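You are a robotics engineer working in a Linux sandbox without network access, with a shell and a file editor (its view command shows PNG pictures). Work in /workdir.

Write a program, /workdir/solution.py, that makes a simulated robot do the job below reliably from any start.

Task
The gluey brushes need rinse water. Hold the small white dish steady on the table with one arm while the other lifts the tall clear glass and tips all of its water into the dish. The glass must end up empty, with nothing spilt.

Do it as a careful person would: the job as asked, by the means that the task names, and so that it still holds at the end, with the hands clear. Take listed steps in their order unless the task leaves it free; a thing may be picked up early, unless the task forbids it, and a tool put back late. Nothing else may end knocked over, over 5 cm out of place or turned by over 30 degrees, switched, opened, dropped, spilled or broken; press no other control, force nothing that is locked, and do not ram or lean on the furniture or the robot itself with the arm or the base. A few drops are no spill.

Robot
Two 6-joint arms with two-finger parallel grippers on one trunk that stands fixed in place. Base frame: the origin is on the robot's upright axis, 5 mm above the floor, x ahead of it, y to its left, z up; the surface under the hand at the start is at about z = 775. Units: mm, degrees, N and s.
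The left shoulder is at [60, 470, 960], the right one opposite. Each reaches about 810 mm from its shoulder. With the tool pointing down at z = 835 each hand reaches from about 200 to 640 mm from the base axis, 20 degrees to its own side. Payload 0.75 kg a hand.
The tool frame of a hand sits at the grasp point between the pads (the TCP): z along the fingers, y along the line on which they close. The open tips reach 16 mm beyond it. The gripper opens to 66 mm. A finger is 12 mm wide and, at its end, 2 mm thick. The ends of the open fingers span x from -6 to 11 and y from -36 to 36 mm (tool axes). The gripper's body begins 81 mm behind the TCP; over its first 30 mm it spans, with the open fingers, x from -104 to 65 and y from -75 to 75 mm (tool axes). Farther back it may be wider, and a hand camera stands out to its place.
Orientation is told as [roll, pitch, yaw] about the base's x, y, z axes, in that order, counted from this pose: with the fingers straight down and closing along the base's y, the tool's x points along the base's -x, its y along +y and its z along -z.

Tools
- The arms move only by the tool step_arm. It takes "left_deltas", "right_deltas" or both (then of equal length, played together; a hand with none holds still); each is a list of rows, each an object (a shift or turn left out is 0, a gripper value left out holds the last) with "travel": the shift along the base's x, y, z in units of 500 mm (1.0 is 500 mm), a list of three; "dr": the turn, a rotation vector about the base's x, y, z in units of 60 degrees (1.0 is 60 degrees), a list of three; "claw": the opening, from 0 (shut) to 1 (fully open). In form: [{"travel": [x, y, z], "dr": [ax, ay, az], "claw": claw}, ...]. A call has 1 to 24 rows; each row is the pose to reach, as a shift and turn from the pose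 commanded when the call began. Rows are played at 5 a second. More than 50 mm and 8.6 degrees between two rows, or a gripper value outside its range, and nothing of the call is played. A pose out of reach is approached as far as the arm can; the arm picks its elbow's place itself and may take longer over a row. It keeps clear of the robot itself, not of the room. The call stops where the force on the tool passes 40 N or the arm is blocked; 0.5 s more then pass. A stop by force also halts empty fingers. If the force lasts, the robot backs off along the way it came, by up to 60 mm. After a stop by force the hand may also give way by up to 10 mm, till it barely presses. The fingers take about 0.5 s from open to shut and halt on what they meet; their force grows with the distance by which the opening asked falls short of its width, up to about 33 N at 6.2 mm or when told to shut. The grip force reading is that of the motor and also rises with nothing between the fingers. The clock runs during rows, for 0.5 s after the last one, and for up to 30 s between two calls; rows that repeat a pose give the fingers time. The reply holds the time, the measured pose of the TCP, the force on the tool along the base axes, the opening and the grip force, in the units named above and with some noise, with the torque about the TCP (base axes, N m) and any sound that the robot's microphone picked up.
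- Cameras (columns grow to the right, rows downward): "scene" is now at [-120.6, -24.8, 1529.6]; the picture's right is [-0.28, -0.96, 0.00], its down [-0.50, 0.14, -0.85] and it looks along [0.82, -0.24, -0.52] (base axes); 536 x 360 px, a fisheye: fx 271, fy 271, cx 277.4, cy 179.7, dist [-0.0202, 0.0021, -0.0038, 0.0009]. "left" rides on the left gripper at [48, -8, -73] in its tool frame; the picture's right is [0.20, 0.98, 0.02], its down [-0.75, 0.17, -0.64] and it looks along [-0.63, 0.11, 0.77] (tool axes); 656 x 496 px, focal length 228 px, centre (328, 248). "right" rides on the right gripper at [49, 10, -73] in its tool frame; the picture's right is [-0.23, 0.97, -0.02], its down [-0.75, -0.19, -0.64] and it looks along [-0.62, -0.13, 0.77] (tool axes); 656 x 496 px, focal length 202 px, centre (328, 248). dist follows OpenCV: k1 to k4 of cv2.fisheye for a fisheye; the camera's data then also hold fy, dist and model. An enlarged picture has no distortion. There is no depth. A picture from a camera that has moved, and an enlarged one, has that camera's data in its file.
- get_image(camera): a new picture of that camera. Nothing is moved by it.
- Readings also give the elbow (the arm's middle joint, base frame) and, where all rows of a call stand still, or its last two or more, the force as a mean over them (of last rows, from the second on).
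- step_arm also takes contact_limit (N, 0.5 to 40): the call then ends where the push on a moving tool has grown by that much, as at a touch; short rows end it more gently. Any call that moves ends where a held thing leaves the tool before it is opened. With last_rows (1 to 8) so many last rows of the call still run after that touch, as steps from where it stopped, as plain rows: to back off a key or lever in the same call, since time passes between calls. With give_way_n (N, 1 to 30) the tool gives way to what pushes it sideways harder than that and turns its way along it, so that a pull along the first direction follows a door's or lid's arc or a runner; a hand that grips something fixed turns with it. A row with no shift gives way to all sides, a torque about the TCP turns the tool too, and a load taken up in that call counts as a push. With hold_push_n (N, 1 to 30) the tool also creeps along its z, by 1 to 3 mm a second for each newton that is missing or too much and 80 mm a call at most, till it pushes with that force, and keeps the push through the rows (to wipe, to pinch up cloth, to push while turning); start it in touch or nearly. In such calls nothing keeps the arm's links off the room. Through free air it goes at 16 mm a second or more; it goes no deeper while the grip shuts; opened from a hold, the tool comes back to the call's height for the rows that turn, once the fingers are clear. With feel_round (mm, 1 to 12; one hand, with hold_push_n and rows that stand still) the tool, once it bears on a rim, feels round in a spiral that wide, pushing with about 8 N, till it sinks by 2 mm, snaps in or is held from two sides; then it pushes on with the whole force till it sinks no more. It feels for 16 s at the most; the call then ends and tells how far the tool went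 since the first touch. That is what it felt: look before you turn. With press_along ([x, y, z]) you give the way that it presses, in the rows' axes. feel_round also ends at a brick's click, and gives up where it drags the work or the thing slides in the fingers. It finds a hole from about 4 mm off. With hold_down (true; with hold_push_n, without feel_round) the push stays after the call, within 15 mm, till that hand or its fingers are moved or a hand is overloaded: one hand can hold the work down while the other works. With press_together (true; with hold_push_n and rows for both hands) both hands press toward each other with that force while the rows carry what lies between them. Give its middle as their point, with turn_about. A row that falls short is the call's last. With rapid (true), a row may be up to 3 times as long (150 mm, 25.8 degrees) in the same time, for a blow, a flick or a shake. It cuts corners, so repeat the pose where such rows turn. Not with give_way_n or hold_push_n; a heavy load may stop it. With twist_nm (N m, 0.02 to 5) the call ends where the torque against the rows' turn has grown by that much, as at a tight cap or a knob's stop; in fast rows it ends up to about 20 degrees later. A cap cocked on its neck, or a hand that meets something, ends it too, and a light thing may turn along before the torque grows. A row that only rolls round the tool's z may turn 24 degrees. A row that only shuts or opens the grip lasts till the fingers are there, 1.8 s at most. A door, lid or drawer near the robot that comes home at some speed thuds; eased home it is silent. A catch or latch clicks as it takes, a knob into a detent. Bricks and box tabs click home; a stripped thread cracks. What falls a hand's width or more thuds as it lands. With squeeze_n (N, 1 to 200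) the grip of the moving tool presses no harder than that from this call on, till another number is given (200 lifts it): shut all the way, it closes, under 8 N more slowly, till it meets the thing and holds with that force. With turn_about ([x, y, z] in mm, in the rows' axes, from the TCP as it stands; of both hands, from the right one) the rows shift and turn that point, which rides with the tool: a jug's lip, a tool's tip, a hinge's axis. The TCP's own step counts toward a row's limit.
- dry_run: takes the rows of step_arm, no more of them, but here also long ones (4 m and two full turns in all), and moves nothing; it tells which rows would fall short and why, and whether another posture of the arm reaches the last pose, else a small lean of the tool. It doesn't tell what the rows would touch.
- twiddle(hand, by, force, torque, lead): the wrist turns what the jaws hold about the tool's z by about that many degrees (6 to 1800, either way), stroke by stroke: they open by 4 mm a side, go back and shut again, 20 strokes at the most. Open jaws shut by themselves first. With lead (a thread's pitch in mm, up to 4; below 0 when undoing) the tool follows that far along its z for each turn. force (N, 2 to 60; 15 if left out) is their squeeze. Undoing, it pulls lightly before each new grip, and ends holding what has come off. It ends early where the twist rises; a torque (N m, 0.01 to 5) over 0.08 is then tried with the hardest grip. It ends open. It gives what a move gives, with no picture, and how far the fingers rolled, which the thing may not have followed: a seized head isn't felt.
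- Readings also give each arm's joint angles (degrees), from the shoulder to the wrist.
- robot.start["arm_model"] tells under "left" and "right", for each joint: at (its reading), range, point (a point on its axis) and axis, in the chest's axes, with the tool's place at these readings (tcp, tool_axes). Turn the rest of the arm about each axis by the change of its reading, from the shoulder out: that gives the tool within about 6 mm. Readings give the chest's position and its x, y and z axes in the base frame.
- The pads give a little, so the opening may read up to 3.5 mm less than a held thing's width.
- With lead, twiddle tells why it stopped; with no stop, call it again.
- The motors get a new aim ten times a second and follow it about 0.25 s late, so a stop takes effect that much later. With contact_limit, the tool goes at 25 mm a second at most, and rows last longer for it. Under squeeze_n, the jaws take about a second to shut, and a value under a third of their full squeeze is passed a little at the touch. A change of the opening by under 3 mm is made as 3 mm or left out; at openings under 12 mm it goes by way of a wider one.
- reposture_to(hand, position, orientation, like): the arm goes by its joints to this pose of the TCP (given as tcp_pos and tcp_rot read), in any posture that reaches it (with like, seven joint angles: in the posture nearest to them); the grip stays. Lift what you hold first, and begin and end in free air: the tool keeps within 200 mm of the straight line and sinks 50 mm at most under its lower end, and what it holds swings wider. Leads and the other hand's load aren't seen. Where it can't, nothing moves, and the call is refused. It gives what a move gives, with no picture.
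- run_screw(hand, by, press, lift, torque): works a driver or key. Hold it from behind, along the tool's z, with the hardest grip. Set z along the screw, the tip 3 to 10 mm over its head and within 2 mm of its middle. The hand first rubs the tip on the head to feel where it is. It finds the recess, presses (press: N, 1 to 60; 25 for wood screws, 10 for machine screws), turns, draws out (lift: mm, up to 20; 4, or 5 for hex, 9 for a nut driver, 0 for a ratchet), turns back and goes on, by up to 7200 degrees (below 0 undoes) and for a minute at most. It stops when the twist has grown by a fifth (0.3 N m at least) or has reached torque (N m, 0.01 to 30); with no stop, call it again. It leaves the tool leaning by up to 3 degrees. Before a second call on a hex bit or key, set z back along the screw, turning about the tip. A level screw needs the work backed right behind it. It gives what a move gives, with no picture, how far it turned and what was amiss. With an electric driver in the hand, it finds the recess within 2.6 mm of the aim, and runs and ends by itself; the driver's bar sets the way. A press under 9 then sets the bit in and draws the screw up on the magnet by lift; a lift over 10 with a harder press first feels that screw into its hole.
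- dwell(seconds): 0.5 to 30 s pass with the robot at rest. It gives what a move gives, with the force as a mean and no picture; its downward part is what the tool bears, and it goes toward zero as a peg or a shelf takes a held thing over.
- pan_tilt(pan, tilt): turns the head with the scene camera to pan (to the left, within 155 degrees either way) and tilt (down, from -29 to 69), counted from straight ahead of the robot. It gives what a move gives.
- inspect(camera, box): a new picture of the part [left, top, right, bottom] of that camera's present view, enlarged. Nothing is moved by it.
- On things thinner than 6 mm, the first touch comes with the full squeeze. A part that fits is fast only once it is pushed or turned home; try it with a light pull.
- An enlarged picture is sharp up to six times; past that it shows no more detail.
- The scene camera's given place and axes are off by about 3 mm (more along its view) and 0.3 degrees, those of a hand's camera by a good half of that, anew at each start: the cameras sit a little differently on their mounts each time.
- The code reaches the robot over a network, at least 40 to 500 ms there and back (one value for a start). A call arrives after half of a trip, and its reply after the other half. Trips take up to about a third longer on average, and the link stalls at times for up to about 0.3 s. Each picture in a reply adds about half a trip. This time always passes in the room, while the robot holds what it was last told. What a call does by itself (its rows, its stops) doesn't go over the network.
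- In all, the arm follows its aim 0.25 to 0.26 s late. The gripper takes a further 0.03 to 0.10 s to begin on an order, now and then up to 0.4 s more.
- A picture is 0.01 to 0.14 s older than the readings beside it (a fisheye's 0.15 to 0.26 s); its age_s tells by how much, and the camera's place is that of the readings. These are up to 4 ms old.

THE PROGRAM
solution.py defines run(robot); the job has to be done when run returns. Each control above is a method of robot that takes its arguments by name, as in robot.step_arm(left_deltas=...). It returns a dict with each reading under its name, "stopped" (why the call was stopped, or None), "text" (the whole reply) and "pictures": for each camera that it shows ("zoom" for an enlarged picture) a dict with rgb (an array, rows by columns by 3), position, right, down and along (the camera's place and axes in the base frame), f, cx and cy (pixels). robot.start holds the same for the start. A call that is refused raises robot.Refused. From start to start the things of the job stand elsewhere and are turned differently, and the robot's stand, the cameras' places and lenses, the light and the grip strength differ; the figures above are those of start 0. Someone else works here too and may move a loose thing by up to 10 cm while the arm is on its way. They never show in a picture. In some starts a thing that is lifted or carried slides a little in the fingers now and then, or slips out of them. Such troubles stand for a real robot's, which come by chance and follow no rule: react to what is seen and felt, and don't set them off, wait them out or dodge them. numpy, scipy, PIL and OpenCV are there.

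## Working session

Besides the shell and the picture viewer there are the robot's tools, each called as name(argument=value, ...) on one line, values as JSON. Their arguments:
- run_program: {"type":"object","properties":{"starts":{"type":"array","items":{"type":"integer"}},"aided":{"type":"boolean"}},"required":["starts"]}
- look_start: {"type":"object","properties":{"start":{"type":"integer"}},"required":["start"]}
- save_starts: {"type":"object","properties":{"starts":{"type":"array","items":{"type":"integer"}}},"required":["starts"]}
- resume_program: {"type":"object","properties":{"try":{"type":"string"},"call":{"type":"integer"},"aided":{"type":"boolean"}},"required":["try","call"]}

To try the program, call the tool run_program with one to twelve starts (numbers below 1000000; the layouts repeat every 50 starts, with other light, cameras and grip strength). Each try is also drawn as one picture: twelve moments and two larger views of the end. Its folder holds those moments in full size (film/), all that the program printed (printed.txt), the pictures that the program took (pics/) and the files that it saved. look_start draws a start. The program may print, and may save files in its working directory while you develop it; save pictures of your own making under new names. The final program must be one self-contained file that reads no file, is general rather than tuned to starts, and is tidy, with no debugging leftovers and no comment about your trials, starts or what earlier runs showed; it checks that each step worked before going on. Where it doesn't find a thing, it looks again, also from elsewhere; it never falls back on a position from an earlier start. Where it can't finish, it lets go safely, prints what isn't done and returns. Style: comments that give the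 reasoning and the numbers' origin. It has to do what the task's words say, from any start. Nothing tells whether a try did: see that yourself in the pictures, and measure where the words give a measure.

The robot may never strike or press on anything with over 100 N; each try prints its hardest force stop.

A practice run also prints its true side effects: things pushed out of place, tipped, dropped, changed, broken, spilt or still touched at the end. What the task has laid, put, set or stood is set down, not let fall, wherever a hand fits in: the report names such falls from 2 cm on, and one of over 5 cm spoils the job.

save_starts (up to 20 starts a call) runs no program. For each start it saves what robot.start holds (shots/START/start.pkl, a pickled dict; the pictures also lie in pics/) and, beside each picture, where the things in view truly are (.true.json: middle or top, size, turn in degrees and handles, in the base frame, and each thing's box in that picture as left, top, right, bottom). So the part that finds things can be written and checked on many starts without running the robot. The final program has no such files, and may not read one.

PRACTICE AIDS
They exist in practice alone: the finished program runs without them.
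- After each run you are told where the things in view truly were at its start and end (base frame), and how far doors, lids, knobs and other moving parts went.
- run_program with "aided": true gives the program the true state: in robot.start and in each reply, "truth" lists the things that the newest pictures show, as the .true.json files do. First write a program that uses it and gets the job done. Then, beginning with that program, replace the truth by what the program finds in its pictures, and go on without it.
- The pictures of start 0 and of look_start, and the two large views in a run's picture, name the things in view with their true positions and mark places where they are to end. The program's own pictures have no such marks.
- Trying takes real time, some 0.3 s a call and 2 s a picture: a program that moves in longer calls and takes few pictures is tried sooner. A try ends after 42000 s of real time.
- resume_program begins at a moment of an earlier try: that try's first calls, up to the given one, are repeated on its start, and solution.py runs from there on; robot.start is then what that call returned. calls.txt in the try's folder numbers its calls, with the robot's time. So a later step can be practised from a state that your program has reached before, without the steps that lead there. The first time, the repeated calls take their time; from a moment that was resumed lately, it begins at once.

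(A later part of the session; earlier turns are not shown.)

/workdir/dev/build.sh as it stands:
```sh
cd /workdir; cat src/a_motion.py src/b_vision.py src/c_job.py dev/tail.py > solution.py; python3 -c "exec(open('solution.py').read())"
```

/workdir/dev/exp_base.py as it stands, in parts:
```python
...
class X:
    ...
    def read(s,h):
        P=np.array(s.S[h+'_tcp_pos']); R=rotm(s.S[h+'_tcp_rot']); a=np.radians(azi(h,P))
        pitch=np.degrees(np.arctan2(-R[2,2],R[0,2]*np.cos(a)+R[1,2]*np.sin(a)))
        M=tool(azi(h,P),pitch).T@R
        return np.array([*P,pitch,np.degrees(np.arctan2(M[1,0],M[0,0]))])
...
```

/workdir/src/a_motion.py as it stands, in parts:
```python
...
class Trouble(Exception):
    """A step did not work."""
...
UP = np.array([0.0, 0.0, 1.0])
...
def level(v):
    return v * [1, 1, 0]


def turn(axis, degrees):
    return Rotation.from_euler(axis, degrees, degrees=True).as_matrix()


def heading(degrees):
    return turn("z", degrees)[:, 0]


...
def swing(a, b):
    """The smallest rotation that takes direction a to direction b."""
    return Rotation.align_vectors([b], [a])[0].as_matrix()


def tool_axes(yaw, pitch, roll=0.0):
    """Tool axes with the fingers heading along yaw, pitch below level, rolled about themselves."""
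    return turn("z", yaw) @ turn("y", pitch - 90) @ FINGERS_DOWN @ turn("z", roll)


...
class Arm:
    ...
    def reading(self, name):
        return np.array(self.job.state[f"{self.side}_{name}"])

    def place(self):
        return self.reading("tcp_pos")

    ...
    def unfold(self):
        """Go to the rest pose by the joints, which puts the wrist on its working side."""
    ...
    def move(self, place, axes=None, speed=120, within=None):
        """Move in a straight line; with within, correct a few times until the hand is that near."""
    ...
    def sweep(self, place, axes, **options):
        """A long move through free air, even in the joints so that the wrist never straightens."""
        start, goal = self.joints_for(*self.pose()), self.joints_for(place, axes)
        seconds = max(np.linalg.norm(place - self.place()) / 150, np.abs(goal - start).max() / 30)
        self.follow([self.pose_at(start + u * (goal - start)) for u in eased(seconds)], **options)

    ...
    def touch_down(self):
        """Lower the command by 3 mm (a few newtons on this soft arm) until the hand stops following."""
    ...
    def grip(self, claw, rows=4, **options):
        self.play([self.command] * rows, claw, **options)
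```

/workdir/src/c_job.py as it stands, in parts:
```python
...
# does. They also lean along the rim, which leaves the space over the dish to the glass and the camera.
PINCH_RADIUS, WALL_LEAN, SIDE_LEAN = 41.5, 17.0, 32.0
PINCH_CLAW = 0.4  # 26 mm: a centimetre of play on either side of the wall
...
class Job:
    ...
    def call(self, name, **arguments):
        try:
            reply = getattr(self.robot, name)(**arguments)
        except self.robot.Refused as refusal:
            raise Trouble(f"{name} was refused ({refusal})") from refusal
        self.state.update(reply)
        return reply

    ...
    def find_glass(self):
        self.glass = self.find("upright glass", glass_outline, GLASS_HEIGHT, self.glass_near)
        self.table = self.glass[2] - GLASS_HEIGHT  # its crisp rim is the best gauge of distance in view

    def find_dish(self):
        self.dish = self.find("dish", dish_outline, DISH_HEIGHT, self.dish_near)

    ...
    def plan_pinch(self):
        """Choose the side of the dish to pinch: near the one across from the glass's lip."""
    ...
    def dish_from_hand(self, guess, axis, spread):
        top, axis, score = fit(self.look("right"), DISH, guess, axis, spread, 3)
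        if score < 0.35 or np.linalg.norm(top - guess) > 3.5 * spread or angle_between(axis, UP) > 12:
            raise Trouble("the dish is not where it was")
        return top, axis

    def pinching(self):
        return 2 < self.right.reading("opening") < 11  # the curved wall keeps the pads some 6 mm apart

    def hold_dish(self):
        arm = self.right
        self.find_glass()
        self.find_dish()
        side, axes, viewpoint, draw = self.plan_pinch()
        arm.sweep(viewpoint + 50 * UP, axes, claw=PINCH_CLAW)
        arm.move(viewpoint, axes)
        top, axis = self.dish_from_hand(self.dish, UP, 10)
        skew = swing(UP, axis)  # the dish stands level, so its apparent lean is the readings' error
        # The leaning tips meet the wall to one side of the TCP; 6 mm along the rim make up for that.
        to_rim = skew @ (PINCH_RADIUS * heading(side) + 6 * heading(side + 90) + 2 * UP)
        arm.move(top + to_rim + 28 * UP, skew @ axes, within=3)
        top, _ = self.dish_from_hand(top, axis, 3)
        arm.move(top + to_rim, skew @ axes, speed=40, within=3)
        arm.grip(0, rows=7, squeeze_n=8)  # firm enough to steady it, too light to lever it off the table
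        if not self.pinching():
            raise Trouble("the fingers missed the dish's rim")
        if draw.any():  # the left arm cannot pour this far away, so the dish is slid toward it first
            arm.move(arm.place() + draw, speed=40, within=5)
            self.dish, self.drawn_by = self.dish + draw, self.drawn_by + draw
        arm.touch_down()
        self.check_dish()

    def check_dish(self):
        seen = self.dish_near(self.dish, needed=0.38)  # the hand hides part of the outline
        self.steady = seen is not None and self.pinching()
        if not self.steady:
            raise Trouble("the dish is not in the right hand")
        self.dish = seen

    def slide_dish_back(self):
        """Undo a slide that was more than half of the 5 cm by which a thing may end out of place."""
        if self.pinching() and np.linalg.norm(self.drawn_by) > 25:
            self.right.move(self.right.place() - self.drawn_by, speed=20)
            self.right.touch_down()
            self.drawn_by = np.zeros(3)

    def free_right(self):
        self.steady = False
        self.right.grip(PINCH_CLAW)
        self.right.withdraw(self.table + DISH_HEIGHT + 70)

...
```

View /workdir/dev/m1.png

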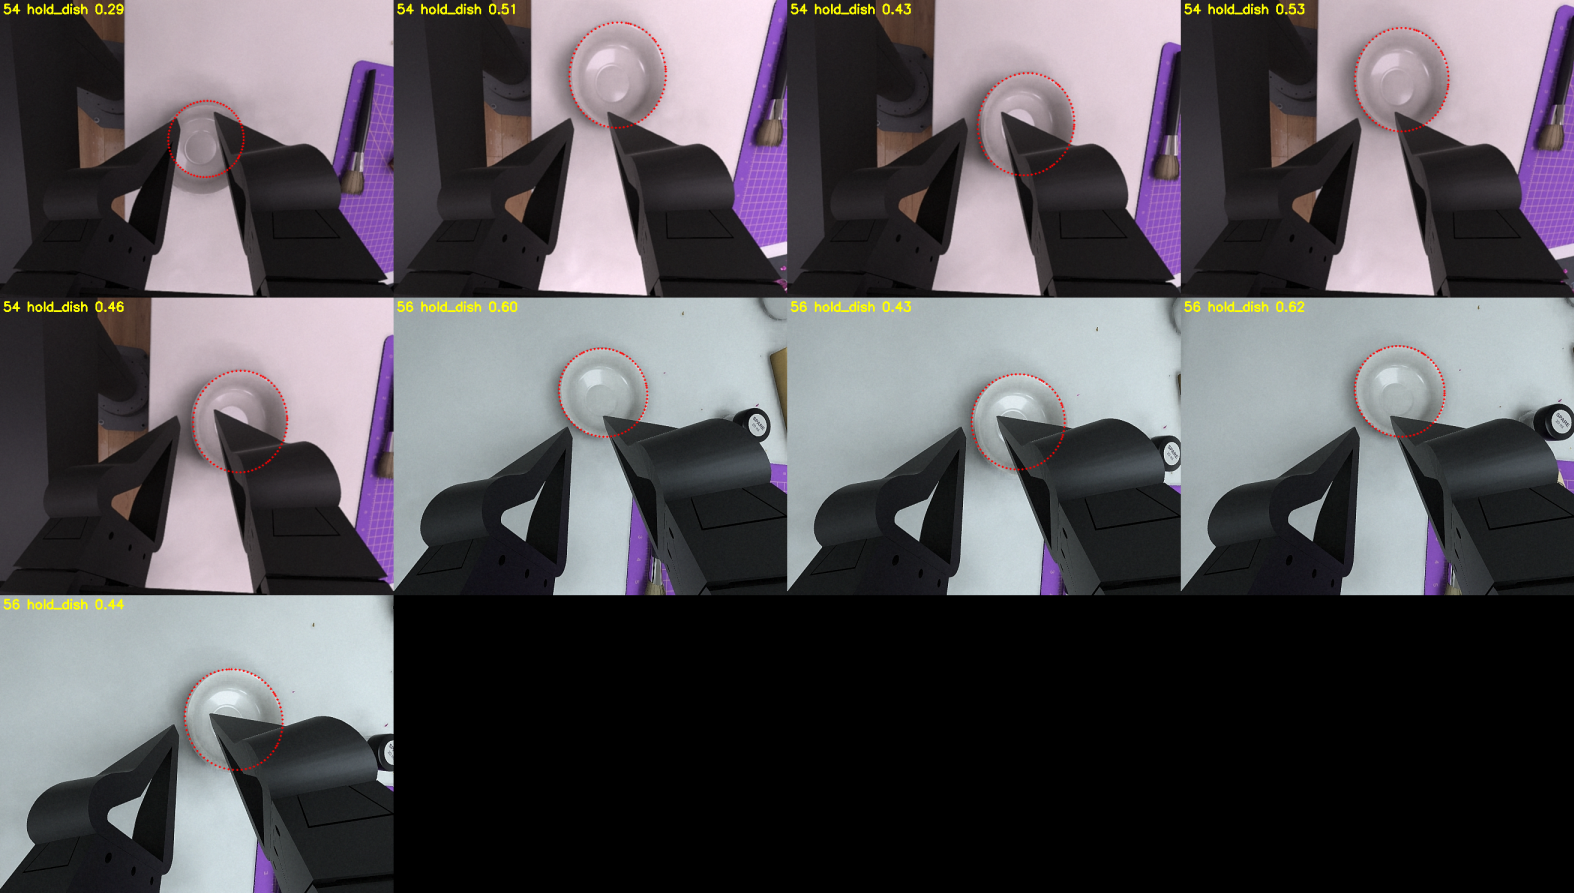

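```bash
cd /workdir && cat > dev/pinch.py <<'E'
import pickle,sys,glob,numpy as np
def v(x,p=0): return '['+' '.join(f'{a:.{p}f}' for a in x)+']'
for pat in sys.argv[1:]:
  for d in sorted(glob.glob('runs/'+pat)):
    try: L=pickle.load(open(d+'/log.pkl','rb'))
    except Exception: continue
    F=[i for i,e in enumerate(L) if e['call']=='fit' and e['tag'].endswith('dish_from_hand')]
    for a,b in zip(F,F[1:]):
        if b-a>14 or any(e['call']=='trouble' for e in L[a:b]): continue
        f1,f2=L[a],L[b]; mv=[];g=None;td=None
        for e in L[b:]:
            if e['call']=='move' and e['tag'].endswith('hold_dish/move') and g is None: mv.append(e)
            if e['tag'].endswith('hold_dish/grip'): g=e
            if e['tag'].endswith('hold_dish/touch_down'): td=e
            if e['call']=='trouble' or 'check_dish' in e['tag']: break
        if not mv or 'small dish' not in f2['T']: continue
        D=lambda e:np.array(e['T']['small dish']['centre'])
        tcp=np.array(mv[-1]['state']['right_tcp_pos']); r=tcp-f2['result'][0]; r[2]=0; r/=np.linalg.norm(r); t=np.cross([0,0,1],r); M=np.array([r,t,[0,0,1]])
        s=f"{d[5:]:12s} sc {f1['result'][2]:.2f} {f2['result'][2]:.2f} d1{v(M@(f1['result'][0]-f1['guess'][0]))} d2{v(M@(f2['result'][0]-f1['result'][0]),1)} n{len(mv)} miss{v(M@mv[-1]['miss'])} Fz {mv[-1]['state']['right_ft_force'][2]:.0f} push{v(M@(D(mv[-1])-D(f2)))}"
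        if g: s+=f" drag{v(M@(D(g)-D(mv[-1])))} op {g['state']['right_opening']} gf {g['state']['right_gripper_force']:.0f} t{g['T']['small dish']['tilt']:.0f}"
        if td: s+=f" -> t{td['T']['small dish']['tilt']:.0f} dz{(D(td)-D(f2))[2]:.1f}"
        print(s)
E
python3 dev/pinch.py '02[5-9]*' '03*' '051*'
```

```text
029_start1   sc 0.46 0.39 d1[3 -10 -16] d2[-5.0 -1.2 0.4] n1 miss[-2 -1 0] Fz 6 push[0 0 0] drag[-1 -0 0] op 6.2 gf 8 t1 -> t0 dz0.0
029_start10  sc 0.52 0.45 d1[-7 2 -6] d2[-3.2 0.4 -1.5] n1 miss[1 -0 0] Fz 5 push[0 0 0] drag[1 -0 0] op 7.3 gf 19 t1 -> t0 dz0.0
029_start16  sc 0.49 0.44 d1[-13 2 6] d2[-2.3 2.0 -3.6] n1 miss[0 -0 2] Fz 6 push[0 0 0] drag[3 0 0] op 6.1 gf 7 t0 -> t0 dz0.0
029_start18  sc 0.68 0.58 d1[3 -9 -5] d2[-2.9 -2.1 -2.8] n1 miss[1 -1 -0] Fz 5 push[0 0 0] drag[3 -1 0] op 6.8 gf 23 t0 -> t0 dz0.0
029_start25  sc 0.69 0.50 d1[8 -7 -4] d2[-4.2 -4.7 5.8] n1 miss[0 -1 -1] Fz 5 push[0 0 0] drag[-4 -5 1] op 3.7 gf 8 t0 -> t0 dz0.0
029_start29  sc 0.60 0.50 d1[-4 1 -3] d2[-0.8 -1.5 -0.5] n1 miss[0 -2 -2] Fz 6 push[0 0 0] drag[2 -0 0] op 6.7 gf 16 t0 -> t0 dz0.0
029_start3   sc 0.63 0.51 d1[11 -11 -11] d2[-4.0 -3.1 5.1] n1 miss[1 -0 1] Fz 6 push[0 0 0] drag[0 1 0] op 5.4 gf 8 t1 -> t1 dz0.0
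029_start5   sc 0.60 0.45 d1[-5 7 -3] d2[1.5 -1.2 -0.3] n1 miss[-1 0 1] Fz 6 push[0 0 0] drag[-0 -1 0] op 5.1 gf 8 t0 -> t1 dz0.0
037_start10  sc 0.54 0.47 d1[-7 1 -6] d2[-2.8 1.4 -0.1] n1 miss[0 -2 -1] Fz 6 push[0 0 0] drag[-1 0 0] op 6.3 gf 8 t0 -> t0 dz0.0
037_start16  sc 0.55 0.37 d1[-10 4 4] d2[-0.9 0.0 -1.2] n1 miss[0 -0 0] Fz 7 push[0 0 0] drag[3 -0 0] op 5.4 gf 7 t1 -> t1 dz0.0
037_start2   sc 0.65 0.48 d1[-1 4 -1] d2[-0.1 0.2 -1.4] n1 miss[2 -1 2] Fz 5 push[0 0 0] drag[1 -2 0] op 5.5 gf 10 t0 -> t0 dz0.0
037_start3   sc 0.60 0.50 d1[11 -10 -12] d2[-4.8 -3.9 4.0] n1 miss[2 -0 -2] Fz 6 push[0 0 0] drag[1 0 0] op 6.8 gf 23 t0 -> t0 dz0.0
037_start5   sc 0.64 0.46 d1[-6 7 -4] d2[1.9 0.3 0.1] n1 miss[-1 -2 0] Fz 5 push[0 0 0] drag[-0 -1 0] op 4.6 gf 8 t0 -> t1 dz0.0
051_start50  sc 0.63 0.54 d1[2 1 -5] d2[-1.3 0.1 -1.2] n1 miss[2 1 -1] Fz 8 push[0 0 0] drag[0 1 0] op 6.3 gf 18 t0 -> t0 dz0.0
051_start51  sc 0.65 0.48 d1[5 -5 -1] d2[-2.1 -0.5 -2.0] n2 miss[-1 0 -2] Fz 4 push[0 0 0] drag[0 -1 0] op 5.3 gf 8 t2 -> t2 dz0.0
051_start54  sc 0.51 0.43 d1[-2 0 -5] d2[-5.3 3.4 -2.4] n1 miss[-0 2 3] Fz 20 push[0 0 0]
051_start54  sc 0.53 0.46 d1[-2 1 -4] d2[-4.9 1.8 -0.7] n1 miss[1 1 -2] Fz 6 push[0 0 0] drag[9 -2 0] op 9.8 gf 6 t1 -> t5 dz1.0
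051_start56  sc 0.60 0.43 d1[0 3 -10] d2[-4.8 -2.7 -6.6] n4 miss[-2 0 4] Fz 25 push[0 0 0]
051_start56  sc 0.62 0.44 d1[-0 4 -10] d2[-2.8 -2.3 1.2] n1 miss[2 1 -1] Fz 6 push[0 0 0] drag[1 -1 1] op 6.6 gf 25 t0 -> t1 dz1.0
051_start57  sc 0.60 0.48 d1[6 -3 -11] d2[-3.1 -3.9 -1.4] n1 miss[-1 2 0] Fz 6 push[0 0 0] drag[-3 -1 0] op 5.1 gf 8 t1 -> t1 dz0.0
051_start58  sc 0.52 0.43 d1[-12 13 0] d2[3.0 -0.6 -2.0] n1 miss[-1 -0 1] Fz 5 push[0 0 0] drag[4 -3 3] op 8.2 gf 15 t7 -> t7 dz3.0
051_start59  sc 0.55 0.43 d1[1 -5 -1] d2[-5.2 -0.5 -1.7] n2 miss[-1 -1 1] Fz 5 push[0 0 0] drag[2 -2 0] op 10.1 gf 6 t0 -> t0 dz0.0
051_start61  sc 0.57 0.44 d1[-6 5 2] d2[1.9 -0.6 -2.7] n2 miss[-0 -1 -0] Fz 5 push[0 0 0] drag[4 -4 2] op 6.1 gf 8 t4 -> t4 dz2.0
051_start62  sc 0.60 0.45 d1[-7 1 -6] d2[-3.8 -0.3 -0.3] n1 miss[-1 2 -1] Fz 6 push[0 0 0] drag[-3 1 1] op 8.0 gf 17 t0 -> t0 dz0.0
051_start63  sc 0.51 0.41 d1[-4 3 4] d2[-2.0 1.0 -2.4] n1 miss[-0 1 -1] Fz 6 push[0 0 0] drag[1 1 1] op 6.2 gf 20 t0 -> t0 dz1.0
```

```bash
cd /workdir && python3 - <<'E'
import pickle
for r in ('051_start58','051_start61','051_start54'):
    L=pickle.load(open(f'runs/{r}/log.pkl','rb'))
    for e in L:
        if e['tag'].endswith(('hold_dish/grip','hold_dish/touch_down')) or e['call']=='poured':
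            print(r,e['tag'][-20:],e['T']['small dish'], e['state']['right_tcp_pos'], e['state']['right_tcp_rot'])
E
cat dev/res.py; cat dev/vt.py | head -40
```

```text
051_start58 /pour/hold_dish/grip {'name': 'small dish', 'centre': [426.0, -82.0, 791.0], 'size': [90.0, 88.0, 29.0], 'yaw': -148.0, 'tilt': 7, 'foot_top_z': [769.0, 812.0], 'at': 19} [409.5, -109.1, 807.6] [21.3, 33.5, -57.2]
051_start58 hold_dish/touch_down {'name': 'small dish', 'centre': [426.0, -82.0, 791.0], 'size': [90.0, 88.0, 29.0], 'yaw': -148.0, 'tilt': 7, 'foot_top_z': [769.0, 812.0], 'at': 20} [409.6, -109.0, 807.6] [21.4, 33.5, -57.0]
051_start58 poured {'name': 'small dish', 'centre': [426.0, -79.0, 789.0], 'size': [90.0, 88.0, 29.0], 'yaw': -142.0, 'tilt': 1, 'foot_top_z': [773.0, 804.0], 'at': 62} [410.9, -108.4, 808.7] [21.7, 33.7, -57.0]
051_start61 /pour/hold_dish/grip {'name': 'small dish', 'centre': [361.0, -119.0, 790.0], 'size': [90.0, 88.0, 29.0], 'yaw': 39.0, 'tilt': 4, 'foot_top_z': [771.0, 808.0], 'at': 20} [328.9, -138.8, 803.3] [19.2, 32.5, -64.8]
051_start61 hold_dish/touch_down {'name': 'small dish', 'centre': [361.0, -118.0, 790.0], 'size': [90.0, 88.0, 29.0], 'yaw': 39.0, 'tilt': 4, 'foot_top_z': [771.0, 808.0], 'at': 21} [329.2, -138.5, 803.4] [19.5, 32.5, -64.6]
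051_start61 poured {'name': 'small dish', 'centre': [361.0, -117.0, 789.0], 'size': [90.0, 88.0, 29.0], 'yaw': 40.0, 'tilt': 2, 'foot_top_z': [772.0, 806.0], 'at': 109} [329.0, -138.3, 803.3] [19.4, 32.6, -64.6]
051_start54 /pour/hold_dish/grip {'name': 'small dish', 'centre': [299.0, -206.0, 802.0], 'size': [90.0, 88.0, 29.0], 'yaw': 163.0, 'tilt': 1, 'foot_top_z': [786.0, 817.0], 'at': 49} [275.6, -218.7, 812.2] [23.0, 33.4, -68.8]
051_start54 hold_dish/touch_down {'name': 'small dish', 'centre': [297.0, -163.0, 803.0], 'size': [90.0, 88.0, 29.0], 'yaw': 162.0, 'tilt': 5, 'foot_top_z': [784.0, 822.0], 'at': 51} [274.2, -175.6, 811.3] [23.5, 33.6, -68.1]
051_start54 poured {'name': 'small dish', 'centre': [297.0, -161.0, 803.0], 'size': [90.0, 88.0, 29.0], 'yaw': 163.0, 'tilt': 4, 'foot_top_z': [784.0, 822.0], 'at': 178} [274.3, -173.8, 811.0] [23.6, 33.7, -68.0]
"""res.py RUN N 'code' : build solution.py that restores the Job after call N of RUN and executes code with j=Job"""
import sys,pickle,os,textwrap,numpy as np
run,N,code=sys.argv[1],int(sys.argv[2]),sys.argv[3]
if os.path.exists(code): code=open(code).read()
code='\n'.join(sys.argv[4:]+[code])
cache=f'/workdir/runs/{run}/state{N}.txt'
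if not os.path.exists(cache):
    src=open(f'/workdir/runs/{run}/solution.py').read()
    G={}; exec(src,G)
    L=[e for e in pickle.load(open(f'/workdir/runs/{run}/log.pkl','rb')) if 'n' in e]
    class Stop(BaseException): pass
    class Fake:
        class Refused(Exception): pass
        start=dict(L[0].get('start') or pickle.load(open('/workdir/shots/'+run.split('start')[1]+'/start.pkl','rb'))); i=0
        def __getattr__(s,name):
            def f(**k):
                if s.i>=N: raise Stop
                e=L[s.i]; s.i+=1; assert e['call']==name,(e['call'],name,s.i)
                return dict(e['state'],pictures=e['pictures'],text=e['text'],stopped=e['stopped'])
            return f
    j=G['Job'](Fake())
    try: j.work()
    except Stop: pass
    S={k:v for k,v in vars(j).items() if k not in('robot','state','left','right','scene')}
    A={s:{k:v for k,v in vars(getattr(j,s)).items() if k!='job'} for s in('left','right')}
    np.set_printoptions(precision=10,threshold=100000)
    open(cache,'w').write(repr((S,A)))
body=''.join(open('/workdir/src/'+f).read() for f in('a_motion.py','b_vision.py','c_job.py'))
body+=f'''

def run(robot):
    from numpy import array
    _S,_A={open(cache).read()}
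    j=Job(robot); vars(j).update(_S); vars(j.left).update(_A['left']); vars(j.right).update(_A['right'])
    j.scene=j.look('scene')
{textwrap.indent(code,'    ')}
'''+open('/workdir/dev/tail.py').read()
compile(body,'x','exec'); open('/workdir/solution.py','w').write(body)
import sys,time; sys.path.insert(0,'dev')
from data import *
exec(open('src/a_motion.py').read()); exec(open('src/b_vision.py').read())
np.set_printoptions(precision=1,suppress=True,linewidth=200)
def top(e,n):
    t=e['T'][n]; return np.array([*t['centre'][:2],t['foot_top_z'][0]+(150 if n=='tall glass' else 29)])
def draw(v,outline,t,a,im=None,col=(0,0,255)):
    im=bgr(v.picture).copy() if im is None else im
    m,_=trace(v,outline,t[None],a[None])
    for q in m[0]: cv2.circle(im,(int(q[0]*16),int(q[1]*16)),20,col,-1,cv2.LINE_AA,4)
    return im
```

```bash
cd /workdir && cat > dev/e8.py <<'E'


def run(robot):
    j=Job(robot); j.left.unfold(); j.right.unfold(); arm=j.right
    for _ in range(3):
        j.find_glass(); j.find_dish()
        side, axes, viewpoint, draw = j.plan_pinch()
        arm.sweep(viewpoint + 50 * UP, axes, claw=PINCH_CLAW)
        arm.move(viewpoint, axes)
        try:
            top, axis = j.dish_from_hand(j.dish, UP, 10); break
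        except Trouble: j.free_right()
    skew = swing(UP, axis)
    to_rim = skew @ (PINCH_RADIUS * heading(side) + 6 * heading(side + 90))
    arm.move(top + to_rim + 30 * UP, skew @ axes, within=3)
    top2, _ = j.dish_from_hand(top, axis, 3)
    print('d2',np.round(top2-top,1),'skew',np.round(np.degrees([axis@heading(side),axis@heading(side+90)]),1))
    top2[2]=(top[2]+top2[2])/2; top=top2
    def T():
        t=[t for t in j.state['truth'] if t['name']=='small dish'][0]; return np.array(t['centre']),t['tilt']
    M=np.array([heading(side),heading(side+90),UP]); c00=T()[0]
    for lean in (10,17,24):
        ax=skew@tool_axes(side + 180, 90 - lean, 90) @ turn("y", SIDE_LEAN)
        for h in (8,5,2,-1):
            try:
                c0=T()[0]
                arm.move(top+level(c0-c00)+to_rim+h*UP,ax,speed=40,within=2.5)
                z=arm.place()[2]-top[2]
                arm.grip(0,rows=7,squeeze_n=8); c1,t1=T(); o=arm.reading('opening'); g=arm.reading('gripper_force')
                arm.touch_down(); c2,t2=T()
                j.call('dwell',seconds=5); c3,t3=T()
                print(f'lean {lean} h {h} ({z:.0f}) drag {np.round(M@(c1-c0))} op {o} gf {g:.0f} t {t1} > {t2} > {t3}')
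                arm.grip(PINCH_CLAW)
                arm.move(arm.place()+15*UP,ax)
            except Trouble as e: print(e); arm.grip(PINCH_CLAW); arm.move(arm.place()+15*UP,ax)
E
cat src/a_motion.py src/b_vision.py src/c_job.py dev/e8.py > solution.py
```

```text
(no output)
```

run_program(starts=[58,61,54], aided=true)

```text
start 58: the program ran to its end; ended at 189 s after 89 calls; force stops 0; side effects: the hand isn't clear of flake dish; picture: runs/052_start58/film.png
truly, at the start (base frame, mm): tall glass middle [390.0, 51.0, 849.0], turned -35.0 degrees; small dish middle [431.0, -83.0, 788.0], turned -152.0 degrees
truly, at the end (base frame, mm): tall glass middle [389.0, 56.0, 849.0], turned -36.0 degrees; small dish middle [389.0, -20.0, 788.0], turned -30.0 degrees; kitchen scale tare button middle [643.0, 59.0, 793.0], slid to -0.0 (shut 0.0, open 2.0); dial middle [761.0, -40.0, 821.0], turned to 0.0 degrees (shut 0.0, open 355.0); kitchen timer middle [761.0, -40.0, 791.0], turned -89.0 degrees; kitchen scale middle [730.0, 113.0, 783.0], turned -90.0 degrees; jar lid middle [731.0, -237.0, 797.0], turned -139.0 degrees; soft mop brush middle [615.0, -356.0, 782.0], turned -174.0 degrees
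truly, parts that move: kitchen scale tare button slides from 0 (shut) to 2 (open) mm: -0 at the start, -0 to -0 on the way, -0 at the end; dial turns from 0 (shut) to 355 (open) degrees: 0 at the start, 0 to 0 on the way, 0 at the end
d2 [-1.9 -0.4 -3.2] skew [0.  5.3]
lean 10 h 8 (6) drag [ 0. -4.  0.] op 5.9 gf 8 t 0 > 0 > 0
lean 10 h 5 (6) drag [ 1. -2.  0.] op 6.3 gf 16 t 0 > 0 > 0
lean 10 h 2 (2) drag [ 6. -0.  0.] op 9.2 gf 13 t 0 > 0 > 0
lean 10 h -1 (-2) drag [ 9. -0.  1.] op 10.2 gf 7 t 1 > 0 > 0
lean 17 h 8 (9) drag [ 1. -9.  2.] op 5.3 gf 8 t 6 > 6 > 6
lean 17 h 5 (3) drag [ 1. -6.  1.] op 5.0 gf 8 t 1 > 1 > 1
lean 17 h 2 (3) drag [ 2. -5.  1.] op 6.3 gf 16 t 3 > 3 > 3
lean 17 h -1 (-1) drag [ 5. -1.  3.] op 10.2 gf 7 t 7 > 3 > 2
lean 24 h 8 (8) drag [  1. -12.   4.] op 3.6 gf 8 t 7 > 8 > 8
lean 24 h 5 (5) drag [  1. -13.   4.] op 5.0 gf 8 t 7 > 8 > 8
lean 24 h 2 (3) drag [  1. -14.   3.] op 5.3 gf 8 t 7 > 7 > 7
lean 24 h -1 (-1) drag [ 3. -7.  2.] op 6.6 gf 14 t 6 > 6 > 6

start 61: the program ran to its end; ended at 192 s after 93 calls; force stops 0; side effects: the hand isn't clear of flake dish; picture: runs/052_start61/film.png
truly, at the start (base frame, mm): tall glass middle [334.0, 189.0, 849.0], turned 12.0 degrees; small dish middle [366.0, -121.0, 788.0], turned 32.0 degrees; kitchen scale tare button middle [511.0, 140.0, 793.0], slid to -0.0 (shut 0.0, open 2.0); kitchen scale middle [585.0, 210.0, 783.0], turned -79.0 degrees; dial middle [712.0, 81.0, 821.0], turned to 0.0 degrees (shut 0.0, open 355.0); soft mop brush middle [511.0, -239.0, 782.0], turned -9.0 degrees; kitchen timer middle [712.0, 81.0, 791.0], turned -113.0 degrees
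truly, at the end (base frame, mm): tall glass middle [334.0, 189.0, 849.0], turned 12.0 degrees; small dish middle [359.0, -62.0, 788.0], turned 108.0 degrees; soft mop brush middle [511.0, -239.0, 782.0], turned -9.0 degrees; kitchen scale tare button middle [511.0, 140.0, 793.0], slid to -0.0 (shut 0.0, open 2.0); jar lid middle [630.0, -111.0, 797.0], turned -117.0 degrees; ring stamp middle [599.0, -291.0, 798.0], turned -99.0 degrees; heart stamp middle [675.0, -189.0, 798.0], turned -154.0 degrees; kitchen scale middle [585.0, 210.0, 783.0], turned -79.0 degrees; jar lid middle [730.0, -60.0, 801.0], turned -33.0 degrees; red flake jar middle [730.0, -60.0, 791.0], turned -33.0 degrees; jar lid middle [731.0, -8.0, 801.0], turned -58.0 degrees; green flake jar middle [731.0, -8.0, 791.0], turned -58.0 degrees; dial middle [712.0, 81.0, 821.0], turned to 0.0 degrees (shut 0.0, open 355.0); kitchen timer middle [712.0, 81.0, 791.0], turned -113.0 degrees; star stamp middle [699.0, -267.0, 798.0], turned -36.0 degrees; wooden jar tray middle [757.0, -60.0, 783.0], turned -91.0 degrees
truly, parts that move: kitchen scale tare button slides from 0 (shut) to 2 (open) mm: -0 at the start, -0 to -0 on the way, -0 at the end; dial turns from 0 (shut) to 355 (open) degrees: 0 at the start, 0 to 0 on the way, 0 at the end
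d2 [-0.8 -1.4 -4.5] skew [1.5 0.4]
lean 10 h 8 (7) drag [-2. -6.  1.] op 5.2 gf 8 t 2 > 3 > 3
lean 10 h 5 (3) drag [ 1. -5.  1.] op 5.8 gf 7 t 3 > 3 > 3
lean 10 h 2 (2) drag [-1. -2.  0.] op 5.2 gf 7 t 1 > 0 > 0
lean 10 h -1 (-4) drag [ 8. -0.  0.] op 9.5 gf 7 t 0 > 0 > 0
lean 17 h 8 (7) drag [ 1. -5.  1.] op 4.7 gf 7 t 2 > 1 > 1
lean 17 h 5 (5) drag [-1. -6.  1.] op 5.2 gf 7 t 2 > 2 > 2
lean 17 h 2 (3) drag [ 0. -6.  1.] op 4.5 gf 8 t 1 > 3 > 3
lean 17 h -1 (-2) drag [ 1. -1.  0.] op 6.1 gf 22 t 0 > 0 > 0
lean 24 h 8 (7) drag [-0. -4.  4.] op 4.9 gf 9 t 6 > 7 > 7
lean 24 h 5 (4) drag [-1. -7.  6.] op 5.2 gf 7 t 7 > 8 > 9
lean 24 h 2 (0) drag [ 1. -5.  5.] op 4.7 gf 8 t 9 > 12 > 13
lean 24 h -1 (-2) drag [ 3. -2.  1.] op 5.9 gf 8 t 1 > 1 > 1

start 54: the program ran to its end; ended at 236 s after 110 calls; force stops 0; side effects: flake dish was pushed out of place; the hand isn't clear of flake dish; picture: runs/052_start54/film.png
truly, at the start (base frame, mm): tall glass middle [471.0, 42.0, 862.0], turned 0.0 degrees; small dish middle [316.0, -139.0, 802.0], turned 165.0 degrees; kitchen scale tare button middle [489.0, 204.0, 806.0], slid to -0.0 (shut 0.0, open 2.0); soft mop brush middle [528.0, -177.0, 795.0], turned -8.0 degrees; kitchen scale middle [564.0, 274.0, 796.0], turned -79.0 degrees; ring stamp middle [619.0, -214.0, 811.0], turned -36.0 degrees
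truly, at the end (base frame, mm): tall glass middle [471.0, 42.0, 862.0], turned 0.0 degrees; small dish middle [346.0, -193.0, 802.0], turned -166.0 degrees; soft mop brush middle [528.0, -177.0, 795.0], turned -8.0 degrees; ring stamp middle [619.0, -214.0, 811.0], turned -36.0 degrees; kitchen scale middle [564.0, 274.0, 796.0], turned -79.0 degrees; heart stamp middle [660.0, -121.0, 811.0], turned -134.0 degrees; kitchen scale tare button middle [489.0, 204.0, 806.0], slid to -0.0 (shut 0.0, open 2.0); jar lid middle [658.0, -41.0, 810.0], turned -105.0 degrees; mini stamp pad middle [718.0, -312.0, 798.0], turned -79.0 degrees; star stamp middle [752.0, -161.0, 811.0], turned -97.0 degrees; dial middle [675.0, 144.0, 835.0], turned to 0.0 degrees (shut 0.0, open 355.0)
truly, parts that move: kitchen scale tare button slides from 0 (shut) to 2 (open) mm: -0 at the start, -0 to -0 on the way, -0 at the end; dial turns from 0 (shut) to 355 (open) degrees: 0 at the start, 0 to 0 on the way, 0 at the end
d2 [ 4.  -0.5 -1.9] skew [1.7 3.6]
lean 10 h 8 (6) drag [-1. -6.  0.] op 5.9 gf 8 t 1 > 1 > 1
lean 10 h 5 (4) drag [-1. -1.  1.] op 5.9 gf 8 t 2 > 3 > 3
lean 10 h 2 (1) drag [ 4. -1.  0.] op 9.8 gf 6 t 1 > 1 > 1
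lean 10 h -1 (-4) drag [ 5. -1.  0.] op 10.5 gf 6 t 2 > 0 > 0
lean 17 h 8 (6) drag [ 2. -1.  0.] op 4.3 gf 7 t 1 > 0 > 1
lean 17 h 5 (4) drag [3. 0. 0.] op 5.5 gf 8 t 0 > 0 > 0
lean 17 h 2 (1) drag [ 4. -0.  0.] op 7.4 gf 16 t 1 > 0 > 0
lean 17 h -1 (-3) drag [ 7. -1.  0.] op 9.0 gf 8 t 1 > 0 > 0
lean 24 h 8 (6) drag [ 4. -1.  1.] op 4.7 gf 7 t 4 > 5 > 3
lean 24 h 5 (5) drag [ 4. -4.  2.] op 5.9 gf 8 t 5 > 27 > 27
lean 24 h 2 (-0) drag [ 5. -1.  1.] op 6.6 gf 23 t 4 > 3 > 3
lean 24 h -1 (-3) drag [ 7. -2.  2.] op 8.6 gf 16 t 7 > 5 > 5
```

```bash
cd /workdir && python3 - <<'E'
s=open('dev/e8.py').read()
a=s.index("    for lean in")
s=s[:a]+'''    for lean,tg,dr,h in [(13,8,0,4),(13,10,0,4),(13,9,4,4),(13,9,-4,4),(13,9,0,7),(13,9,0,1),(17,10,0,4),(17,12,0,4),(9,9,0,4),(13,12,0,4)]:
            ax=skew@tool_axes(side + 180, 90 - lean, 90) @ turn("y", SIDE_LEAN)
            to_rim = skew @ ((PINCH_RADIUS+dr) * heading(side) + tg * heading(side + 90))
            try:
                c0=T()[0]
                arm.move(top+level(c0-c00)+to_rim+(h+20)*UP,ax,speed=60)
                arm.move(top+level(c0-c00)+to_rim+h*UP,ax,speed=40,within=2.5)
                z=M@(arm.place()-top-level(c0-c00))
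                arm.grip(0,rows=7,squeeze_n=8); c1,t1=T(); o=arm.reading('opening'); g=arm.reading('gripper_force')
                arm.grip(0.25); arm.grip(0,rows=7); c2,t2=T()
                print(f'lean {lean} tg {tg} dr {dr} h {h} {np.round(z)} drag {np.round(M@(c1-c0))} op {o} gf {g:.0f} t {t1} | again {np.round(M@(c2-c1))} op {arm.reading("opening")} t {t2}')
                arm.grip(PINCH_CLAW)
                arm.move(arm.place()+25*UP,ax)
            except Trouble as e: print(e); arm.grip(PINCH_CLAW); arm.move(arm.place()+15*UP,ax)
'''
open('dev/e8.py','w').write(s)
E
cat src/a_motion.py src/b_vision.py src/c_job.py dev/e8.py > solution.py
```

```text
(no output)
```

run_program(starts=[58,61,56], aided=true)

```text
start 58: the program ran to its end; ended at 149 s after 87 calls; force stops 0; side effects: the hand isn't clear of flake dish; picture: runs/053_start58/film.png
truly, at the start (base frame, mm): tall glass middle [390.0, 51.0, 849.0], turned -35.0 degrees; small dish middle [431.0, -83.0, 788.0], turned -152.0 degrees
truly, at the end (base frame, mm): tall glass middle [390.0, 51.0, 849.0], turned -35.0 degrees; small dish middle [401.0, -85.0, 788.0], turned -139.0 degrees; kitchen scale tare button middle [643.0, 59.0, 793.0], slid to -0.0 (shut 0.0, open 2.0); jar lid middle [731.0, -237.0, 797.0], turned -139.0 degrees; dial middle [761.0, -40.0, 821.0], turned to 0.0 degrees (shut 0.0, open 355.0); kitchen timer middle [761.0, -40.0, 791.0], turned -89.0 degrees; kitchen scale middle [730.0, 113.0, 783.0], turned -90.0 degrees; ring stamp middle [703.0, -402.0, 798.0], turned -38.0 degrees
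truly, parts that move: kitchen scale tare button slides from 0 (shut) to 2 (open) mm: -0 at the start, -0 to -0 on the way, -0 at the end; dial turns from 0 (shut) to 355 (open) degrees: 0 at the start, 0 to 0 on the way, 0 at the end
d2 [-2.8 -0.1 -3.2] skew [-1.1  5.3]
lean 13 tg 8 dr 0 h 4 [40.  7.  5.] drag [-1. -4.  1.] op 5.9 gf 8 t 1 | again [-0. -1. -1.] op 5.6 t 0
lean 13 tg 10 dr 0 h 4 [41. 10.  3.] drag [ 1. -2.  1.] op 5.3 gf 8 t 3 | again [-1.  0.  0.] op 4.6 t 1
lean 13 tg 9 dr 4 h 4 [46.  9.  4.] drag [8. 0. 2.] op 7.6 gf 8 t 4 | again [ 1.  1. -2.] op 7.3 t 0
lean 13 tg 9 dr -4 h 4 [37.  8.  5.] drag [-0. -1.  1.] op 5.9 gf 13 t 0 | again [-1.  0. -1.] op 5.9 t 0
lean 13 tg 9 dr 0 h 7 [42.  8.  8.] drag [ 4. -4.  1.] op 5.3 gf 8 t 1 | again [ 0.  0. -1.] op 5.3 t 0
lean 13 tg 9 dr 0 h 1 [42.  9.  1.] drag [4. 1. 0.] op 7.3 gf 13 t 0 | again [2. 0. 0.] op 8.2 t 0
lean 17 tg 10 dr 0 h 4 [42. 11.  2.] drag [ 5. -2.  1.] op 5.9 gf 8 t 1 | again [ 0.  1. -1.] op 6.3 t 0
lean 17 tg 12 dr 0 h 4 [40. 14.  4.] drag [1. 1. 1.] op 4.6 gf 8 t 1 | again [0. 0. 0.] op 4.6 t 1
lean 9 tg 9 dr 0 h 4 [40.  8.  5.] drag [ 1. -0.  0.] op 6.3 gf 18 t 0 | again [0. 0. 0.] op 6.3 t 0
lean 13 tg 12 dr 0 h 4 [41. 13.  5.] drag [3. 1. 0.] op 5.6 gf 8 t 0 | again [ 1. -0.  0.] op 5.6 t 0

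start 61: the program ran to its end; ended at 151 s after 89 calls; force stops 0; side effects: the hand isn't clear of flake dish; picture: runs/053_start61/film.png
truly, at the start (base frame, mm): tall glass middle [334.0, 189.0, 849.0], turned 12.0 degrees; small dish middle [366.0, -121.0, 788.0], turned 32.0 degrees; kitchen scale tare button middle [511.0, 140.0, 793.0], slid to -0.0 (shut 0.0, open 2.0); kitchen scale middle [585.0, 210.0, 783.0], turned -79.0 degrees; dial middle [712.0, 81.0, 821.0], turned to 0.0 degrees (shut 0.0, open 355.0); soft mop brush middle [511.0, -239.0, 782.0], turned -9.0 degrees; kitchen timer middle [712.0, 81.0, 791.0], turned -113.0 degrees
truly, at the end (base frame, mm): tall glass middle [334.0, 189.0, 849.0], turned 12.0 degrees; small dish middle [350.0, -123.0, 788.0], turned 29.0 degrees; soft mop brush middle [511.0, -239.0, 782.0], turned -9.0 degrees; jar lid middle [630.0, -111.0, 797.0], turned -117.0 degrees; empty jar middle [630.0, -111.0, 787.0], turned -117.0 degrees; ring stamp middle [599.0, -291.0, 798.0], turned -99.0 degrees; kitchen scale tare button middle [511.0, 140.0, 793.0], slid to -0.0 (shut 0.0, open 2.0); heart stamp middle [675.0, -189.0, 798.0], turned -154.0 degrees; kitchen scale middle [585.0, 210.0, 783.0], turned -79.0 degrees; star stamp middle [699.0, -267.0, 798.0], turned -36.0 degrees; jar lid middle [730.0, -60.0, 801.0], turned -33.0 degrees; jar lid middle [731.0, -8.0, 801.0], turned -58.0 degrees
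truly, parts that move: kitchen scale tare button slides from 0 (shut) to 2 (open) mm: -0 at the start, -0 to -0 on the way, -0 at the end; dial turns from 0 (shut) to 355 (open) degrees: 0 at the start, 0 to 0 on the way, 0 at the end
d2 [-0.5 -0.5 -3.5] skew [1.7 0.2]
lean 13 tg 8 dr 0 h 4 [41.  8.  2.] drag [ 1. -0.  0.] op 5.2 gf 8 t 0 | again [ 1. -0.  0.] op 5.6 t 0
lean 13 tg 10 dr 0 h 4 [42. 10.  2.] drag [ 2. -1.  0.] op 4.7 gf 8 t 0 | again [-1. -1.  0.] op 4.3 t 0
lean 13 tg 9 dr 4 h 4 [46.  9.  2.] drag [ 5. -0.  0.] op 5.0 gf 8 t 0 | again [1. 1. 1.] op 5.6 t 1
lean 13 tg 9 dr -4 h 4 [37.  9.  3.] drag [-4.  0.  1.] op 4.3 gf 7 t 1 | again [ 1. -0. -1.] op 4.3 t 0
lean 13 tg 9 dr 0 h 7 [42.  9.  5.] drag [ 0. -3.  1.] op 4.7 gf 8 t 1 | again [-0. -1. -1.] op 4.7 t 0
lean 13 tg 9 dr 0 h 1 [42.  9. -0.] drag [2. 0. 0.] op 6.3 gf 20 t 0 | again [0. 0. 0.] op 6.7 t 0
lean 17 tg 10 dr 0 h 4 [42. 10.  2.] drag [ 4. -0.  1.] op 5.6 gf 8 t 3 | again [ 0.  1. -1.] op 5.6 t 0
lean 17 tg 12 dr 0 h 4 [43. 13.  1.] drag [1. 2. 1.] op 4.3 gf 8 t 3 | again [1. 1. 0.] op 4.9 t 3
lean 9 tg 9 dr 0 h 4 [39. 10.  3.] drag [-2.  1.  0.] op 5.0 gf 7 t 0 | again [ 1. -0.  0.] op 5.6 t 0
lean 13 tg 12 dr 0 h 4 [43. 13.  2.] drag [2. 1. 1.] op 4.7 gf 7 t 2 | again [ 2. -1.  0.] op 4.9 t 1

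start 56: the program ran to its end; ended at 159 s after 87 calls; force stops 0; side effects: the hand isn't clear of flake dish; picture: runs/053_start56/film.png
truly, at the start (base frame, mm): tall glass middle [246.0, 110.0, 857.0], turned 149.0 degrees; small dish middle [431.0, -52.0, 796.0], turned -90.0 degrees; kitchen scale tare button middle [504.0, 210.0, 801.0], slid to -0.0 (shut 0.0, open 2.0); kitchen scale middle [581.0, 277.0, 791.0], turned -81.0 degrees; soft mop brush middle [512.0, -198.0, 790.0], turned -168.0 degrees; heart stamp middle [580.0, -129.0, 806.0], turned -155.0 degrees; dial middle [683.0, 147.0, 830.0], turned to 0.0 degrees (shut 0.0, open 355.0); kitchen timer middle [683.0, 147.0, 799.0], turned -45.0 degrees; jar lid middle [614.0, -59.0, 805.0], turned -37.0 degrees
truly, at the end (base frame, mm): tall glass middle [246.0, 110.0, 857.0], turned 149.0 degrees; small dish middle [424.0, -55.0, 796.0], turned -100.0 degrees; soft mop brush middle [512.0, -198.0, 790.0], turned -168.0 degrees; heart stamp middle [580.0, -129.0, 806.0], turned -155.0 degrees; jar lid middle [614.0, -59.0, 805.0], turned -37.0 degrees; empty jar middle [614.0, -59.0, 795.0], turned -37.0 degrees; star stamp middle [663.0, -165.0, 806.0], turned -62.0 degrees; kitchen scale tare button middle [504.0, 210.0, 801.0], slid to -0.0 (shut 0.0, open 2.0); jar lid middle [713.0, 41.0, 809.0], turned -37.0 degrees; jar lid middle [730.0, -8.0, 809.0], turned -12.0 degrees; kitchen scale middle [581.0, 277.0, 791.0], turned -81.0 degrees; dial middle [683.0, 147.0, 830.0], turned to 0.0 degrees (shut 0.0, open 355.0); kitchen timer middle [683.0, 147.0, 799.0], turned -45.0 degrees; wooden jar tray middle [756.0, 1.0, 791.0], turned -70.0 degrees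; jar lid middle [764.0, 59.0, 809.0], turned -112.0 degrees; jar lid middle [781.0, 10.0, 809.0], turned -87.0 degrees
truly, parts that move: kitchen scale tare button slides from 0 (shut) to 2 (open) mm: -0 at the start, -0 to -0 on the way, -0 at the end; dial turns from 0 (shut) to 355 (open) degrees: 0 at the start, 0 to 0 on the way, 0 at the end
d2 [1.  3.4 1.2] skew [ 1.9 -1.7]
lean 13 tg 8 dr 0 h 4 [41.  9.  3.] drag [2. 0. 1.] op 8.3 gf 8 t 1 | again [-1.  1.  0.] op 7.8 t 0
lean 13 tg 10 dr 0 h 4 [44. 10.  3.] drag [ 1. -0.  1.] op 4.8 gf 7 t 2 | again [-2. -0.  0.] op 4.4 t 1
lean 13 tg 9 dr 4 h 4 [46.  9.  3.] drag [4. 0. 1.] op 6.1 gf 16 t 1 | again [0. 0. 0.] op 6.1 t 0
lean 13 tg 9 dr -4 h 4 [37. 10.  3.] drag [-2.  1.  0.] op 8.2 gf 5 t 0 | again [0. 0. 1.] op 7.0 t 0
lean 13 tg 9 dr 0 h 7 [43. 10.  5.] drag [0. 0. 1.] op 4.8 gf 8 t 0 | again [-1. -1.  0.] op 4.4 t 1
lean 13 tg 9 dr 0 h 1 [41.  9. -1.] drag [ 3. -0.  1.] op 9.2 gf 7 t 0 | again [-0. -1.  0.] op 9.0 t 0
lean 17 tg 10 dr 0 h 4 [43. 10.  3.] drag [-1.  1.  1.] op 5.6 gf 8 t 0 | again [-1. -1.  0.] op 4.9 t 0
lean 17 tg 12 dr 0 h 4 [40. 13.  3.] drag [0. 1. 1.] op 6.6 gf 26 t 2 | again [0. 0. 0.] op 7.1 t 1
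lean 9 tg 9 dr 0 h 4 [41. 10.  3.] drag [4. 0. 1.] op 9.9 gf 10 t 0 | again [-1. -1.  0.] op 9.4 t 0
lean 13 tg 12 dr 0 h 4 [40. 12.  4.] drag [ 1. -0.  1.] op 7.0 gf 18 t 0 | again [-1.  0. -1.] op 6.6 t 0
```

```bash
cd /workdir && cp -r src dev/src_v3 && python3 - <<'E'
p='src/c_job.py'; s=open(p).read()
def rep(a,b):
    global s
    assert s.count(a)==1,a
    s=s.replace(a,b)
rep("41.5, 17.0, 32.0","41.5, 13.0, 32.0")
rep('''2 < self.right.reading("opening") < 11''','''2 < self.right.reading("opening") < 13''')
rep('''    def hold_dish(self):
''','''    def pinch_dish(self):
        self.right.grip(0, rows=7, squeeze_n=8)  # firm enough to steady it, too light to lever it off the table
        if not self.pinching():
            raise Trouble("the fingers missed the dish's rim")

    def hold_dish(self):
''')
a=s.index("        # The leaning tips meet"); b=s.index("    def check_dish")
s=s[:a]+'''        # The leaning tips meet the wall to one side of the TCP; 9 mm along the rim make up for that.
        # They go only 12 mm down, since lower still the wall curves in and would cock the dish.
        to_rim = skew @ (PINCH_RADIUS * heading(side) + 9 * heading(side + 90) + 4 * UP)
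        arm.move(top + to_rim + 26 * UP, skew @ axes, within=3)
        closer, _ = self.dish_from_hand(top, axis, 3)
        closer[2] = (closer[2] + top[2]) / 2  # a finger hides part of the outline, whose size gives the height
        arm.move(closer + to_rim, skew @ axes, speed=40, within=5)
        self.pinch_dish()
        if draw.any():  # the left arm cannot pour this far away, so the dish is slid toward it first
            arm.move(arm.place() + draw, speed=40, within=4)
            self.dish, self.drawn_by = self.dish + draw, self.drawn_by + draw
        arm.grip(0.25)  # a dish that has been dragged sits cocked; let it settle flat, then pinch it anew
        self.pinch_dish()
        self.check_dish()

'''+s[b:]
rep('''            self.right.move(self.right.place() - self.drawn_by, speed=20)
            self.right.touch_down()
''','''            self.right.move(self.right.place() - self.drawn_by, speed=20, within=4)
''')
open(p,'w').write(s)
E
sh dev/build.sh
```

```text
(no output)
```

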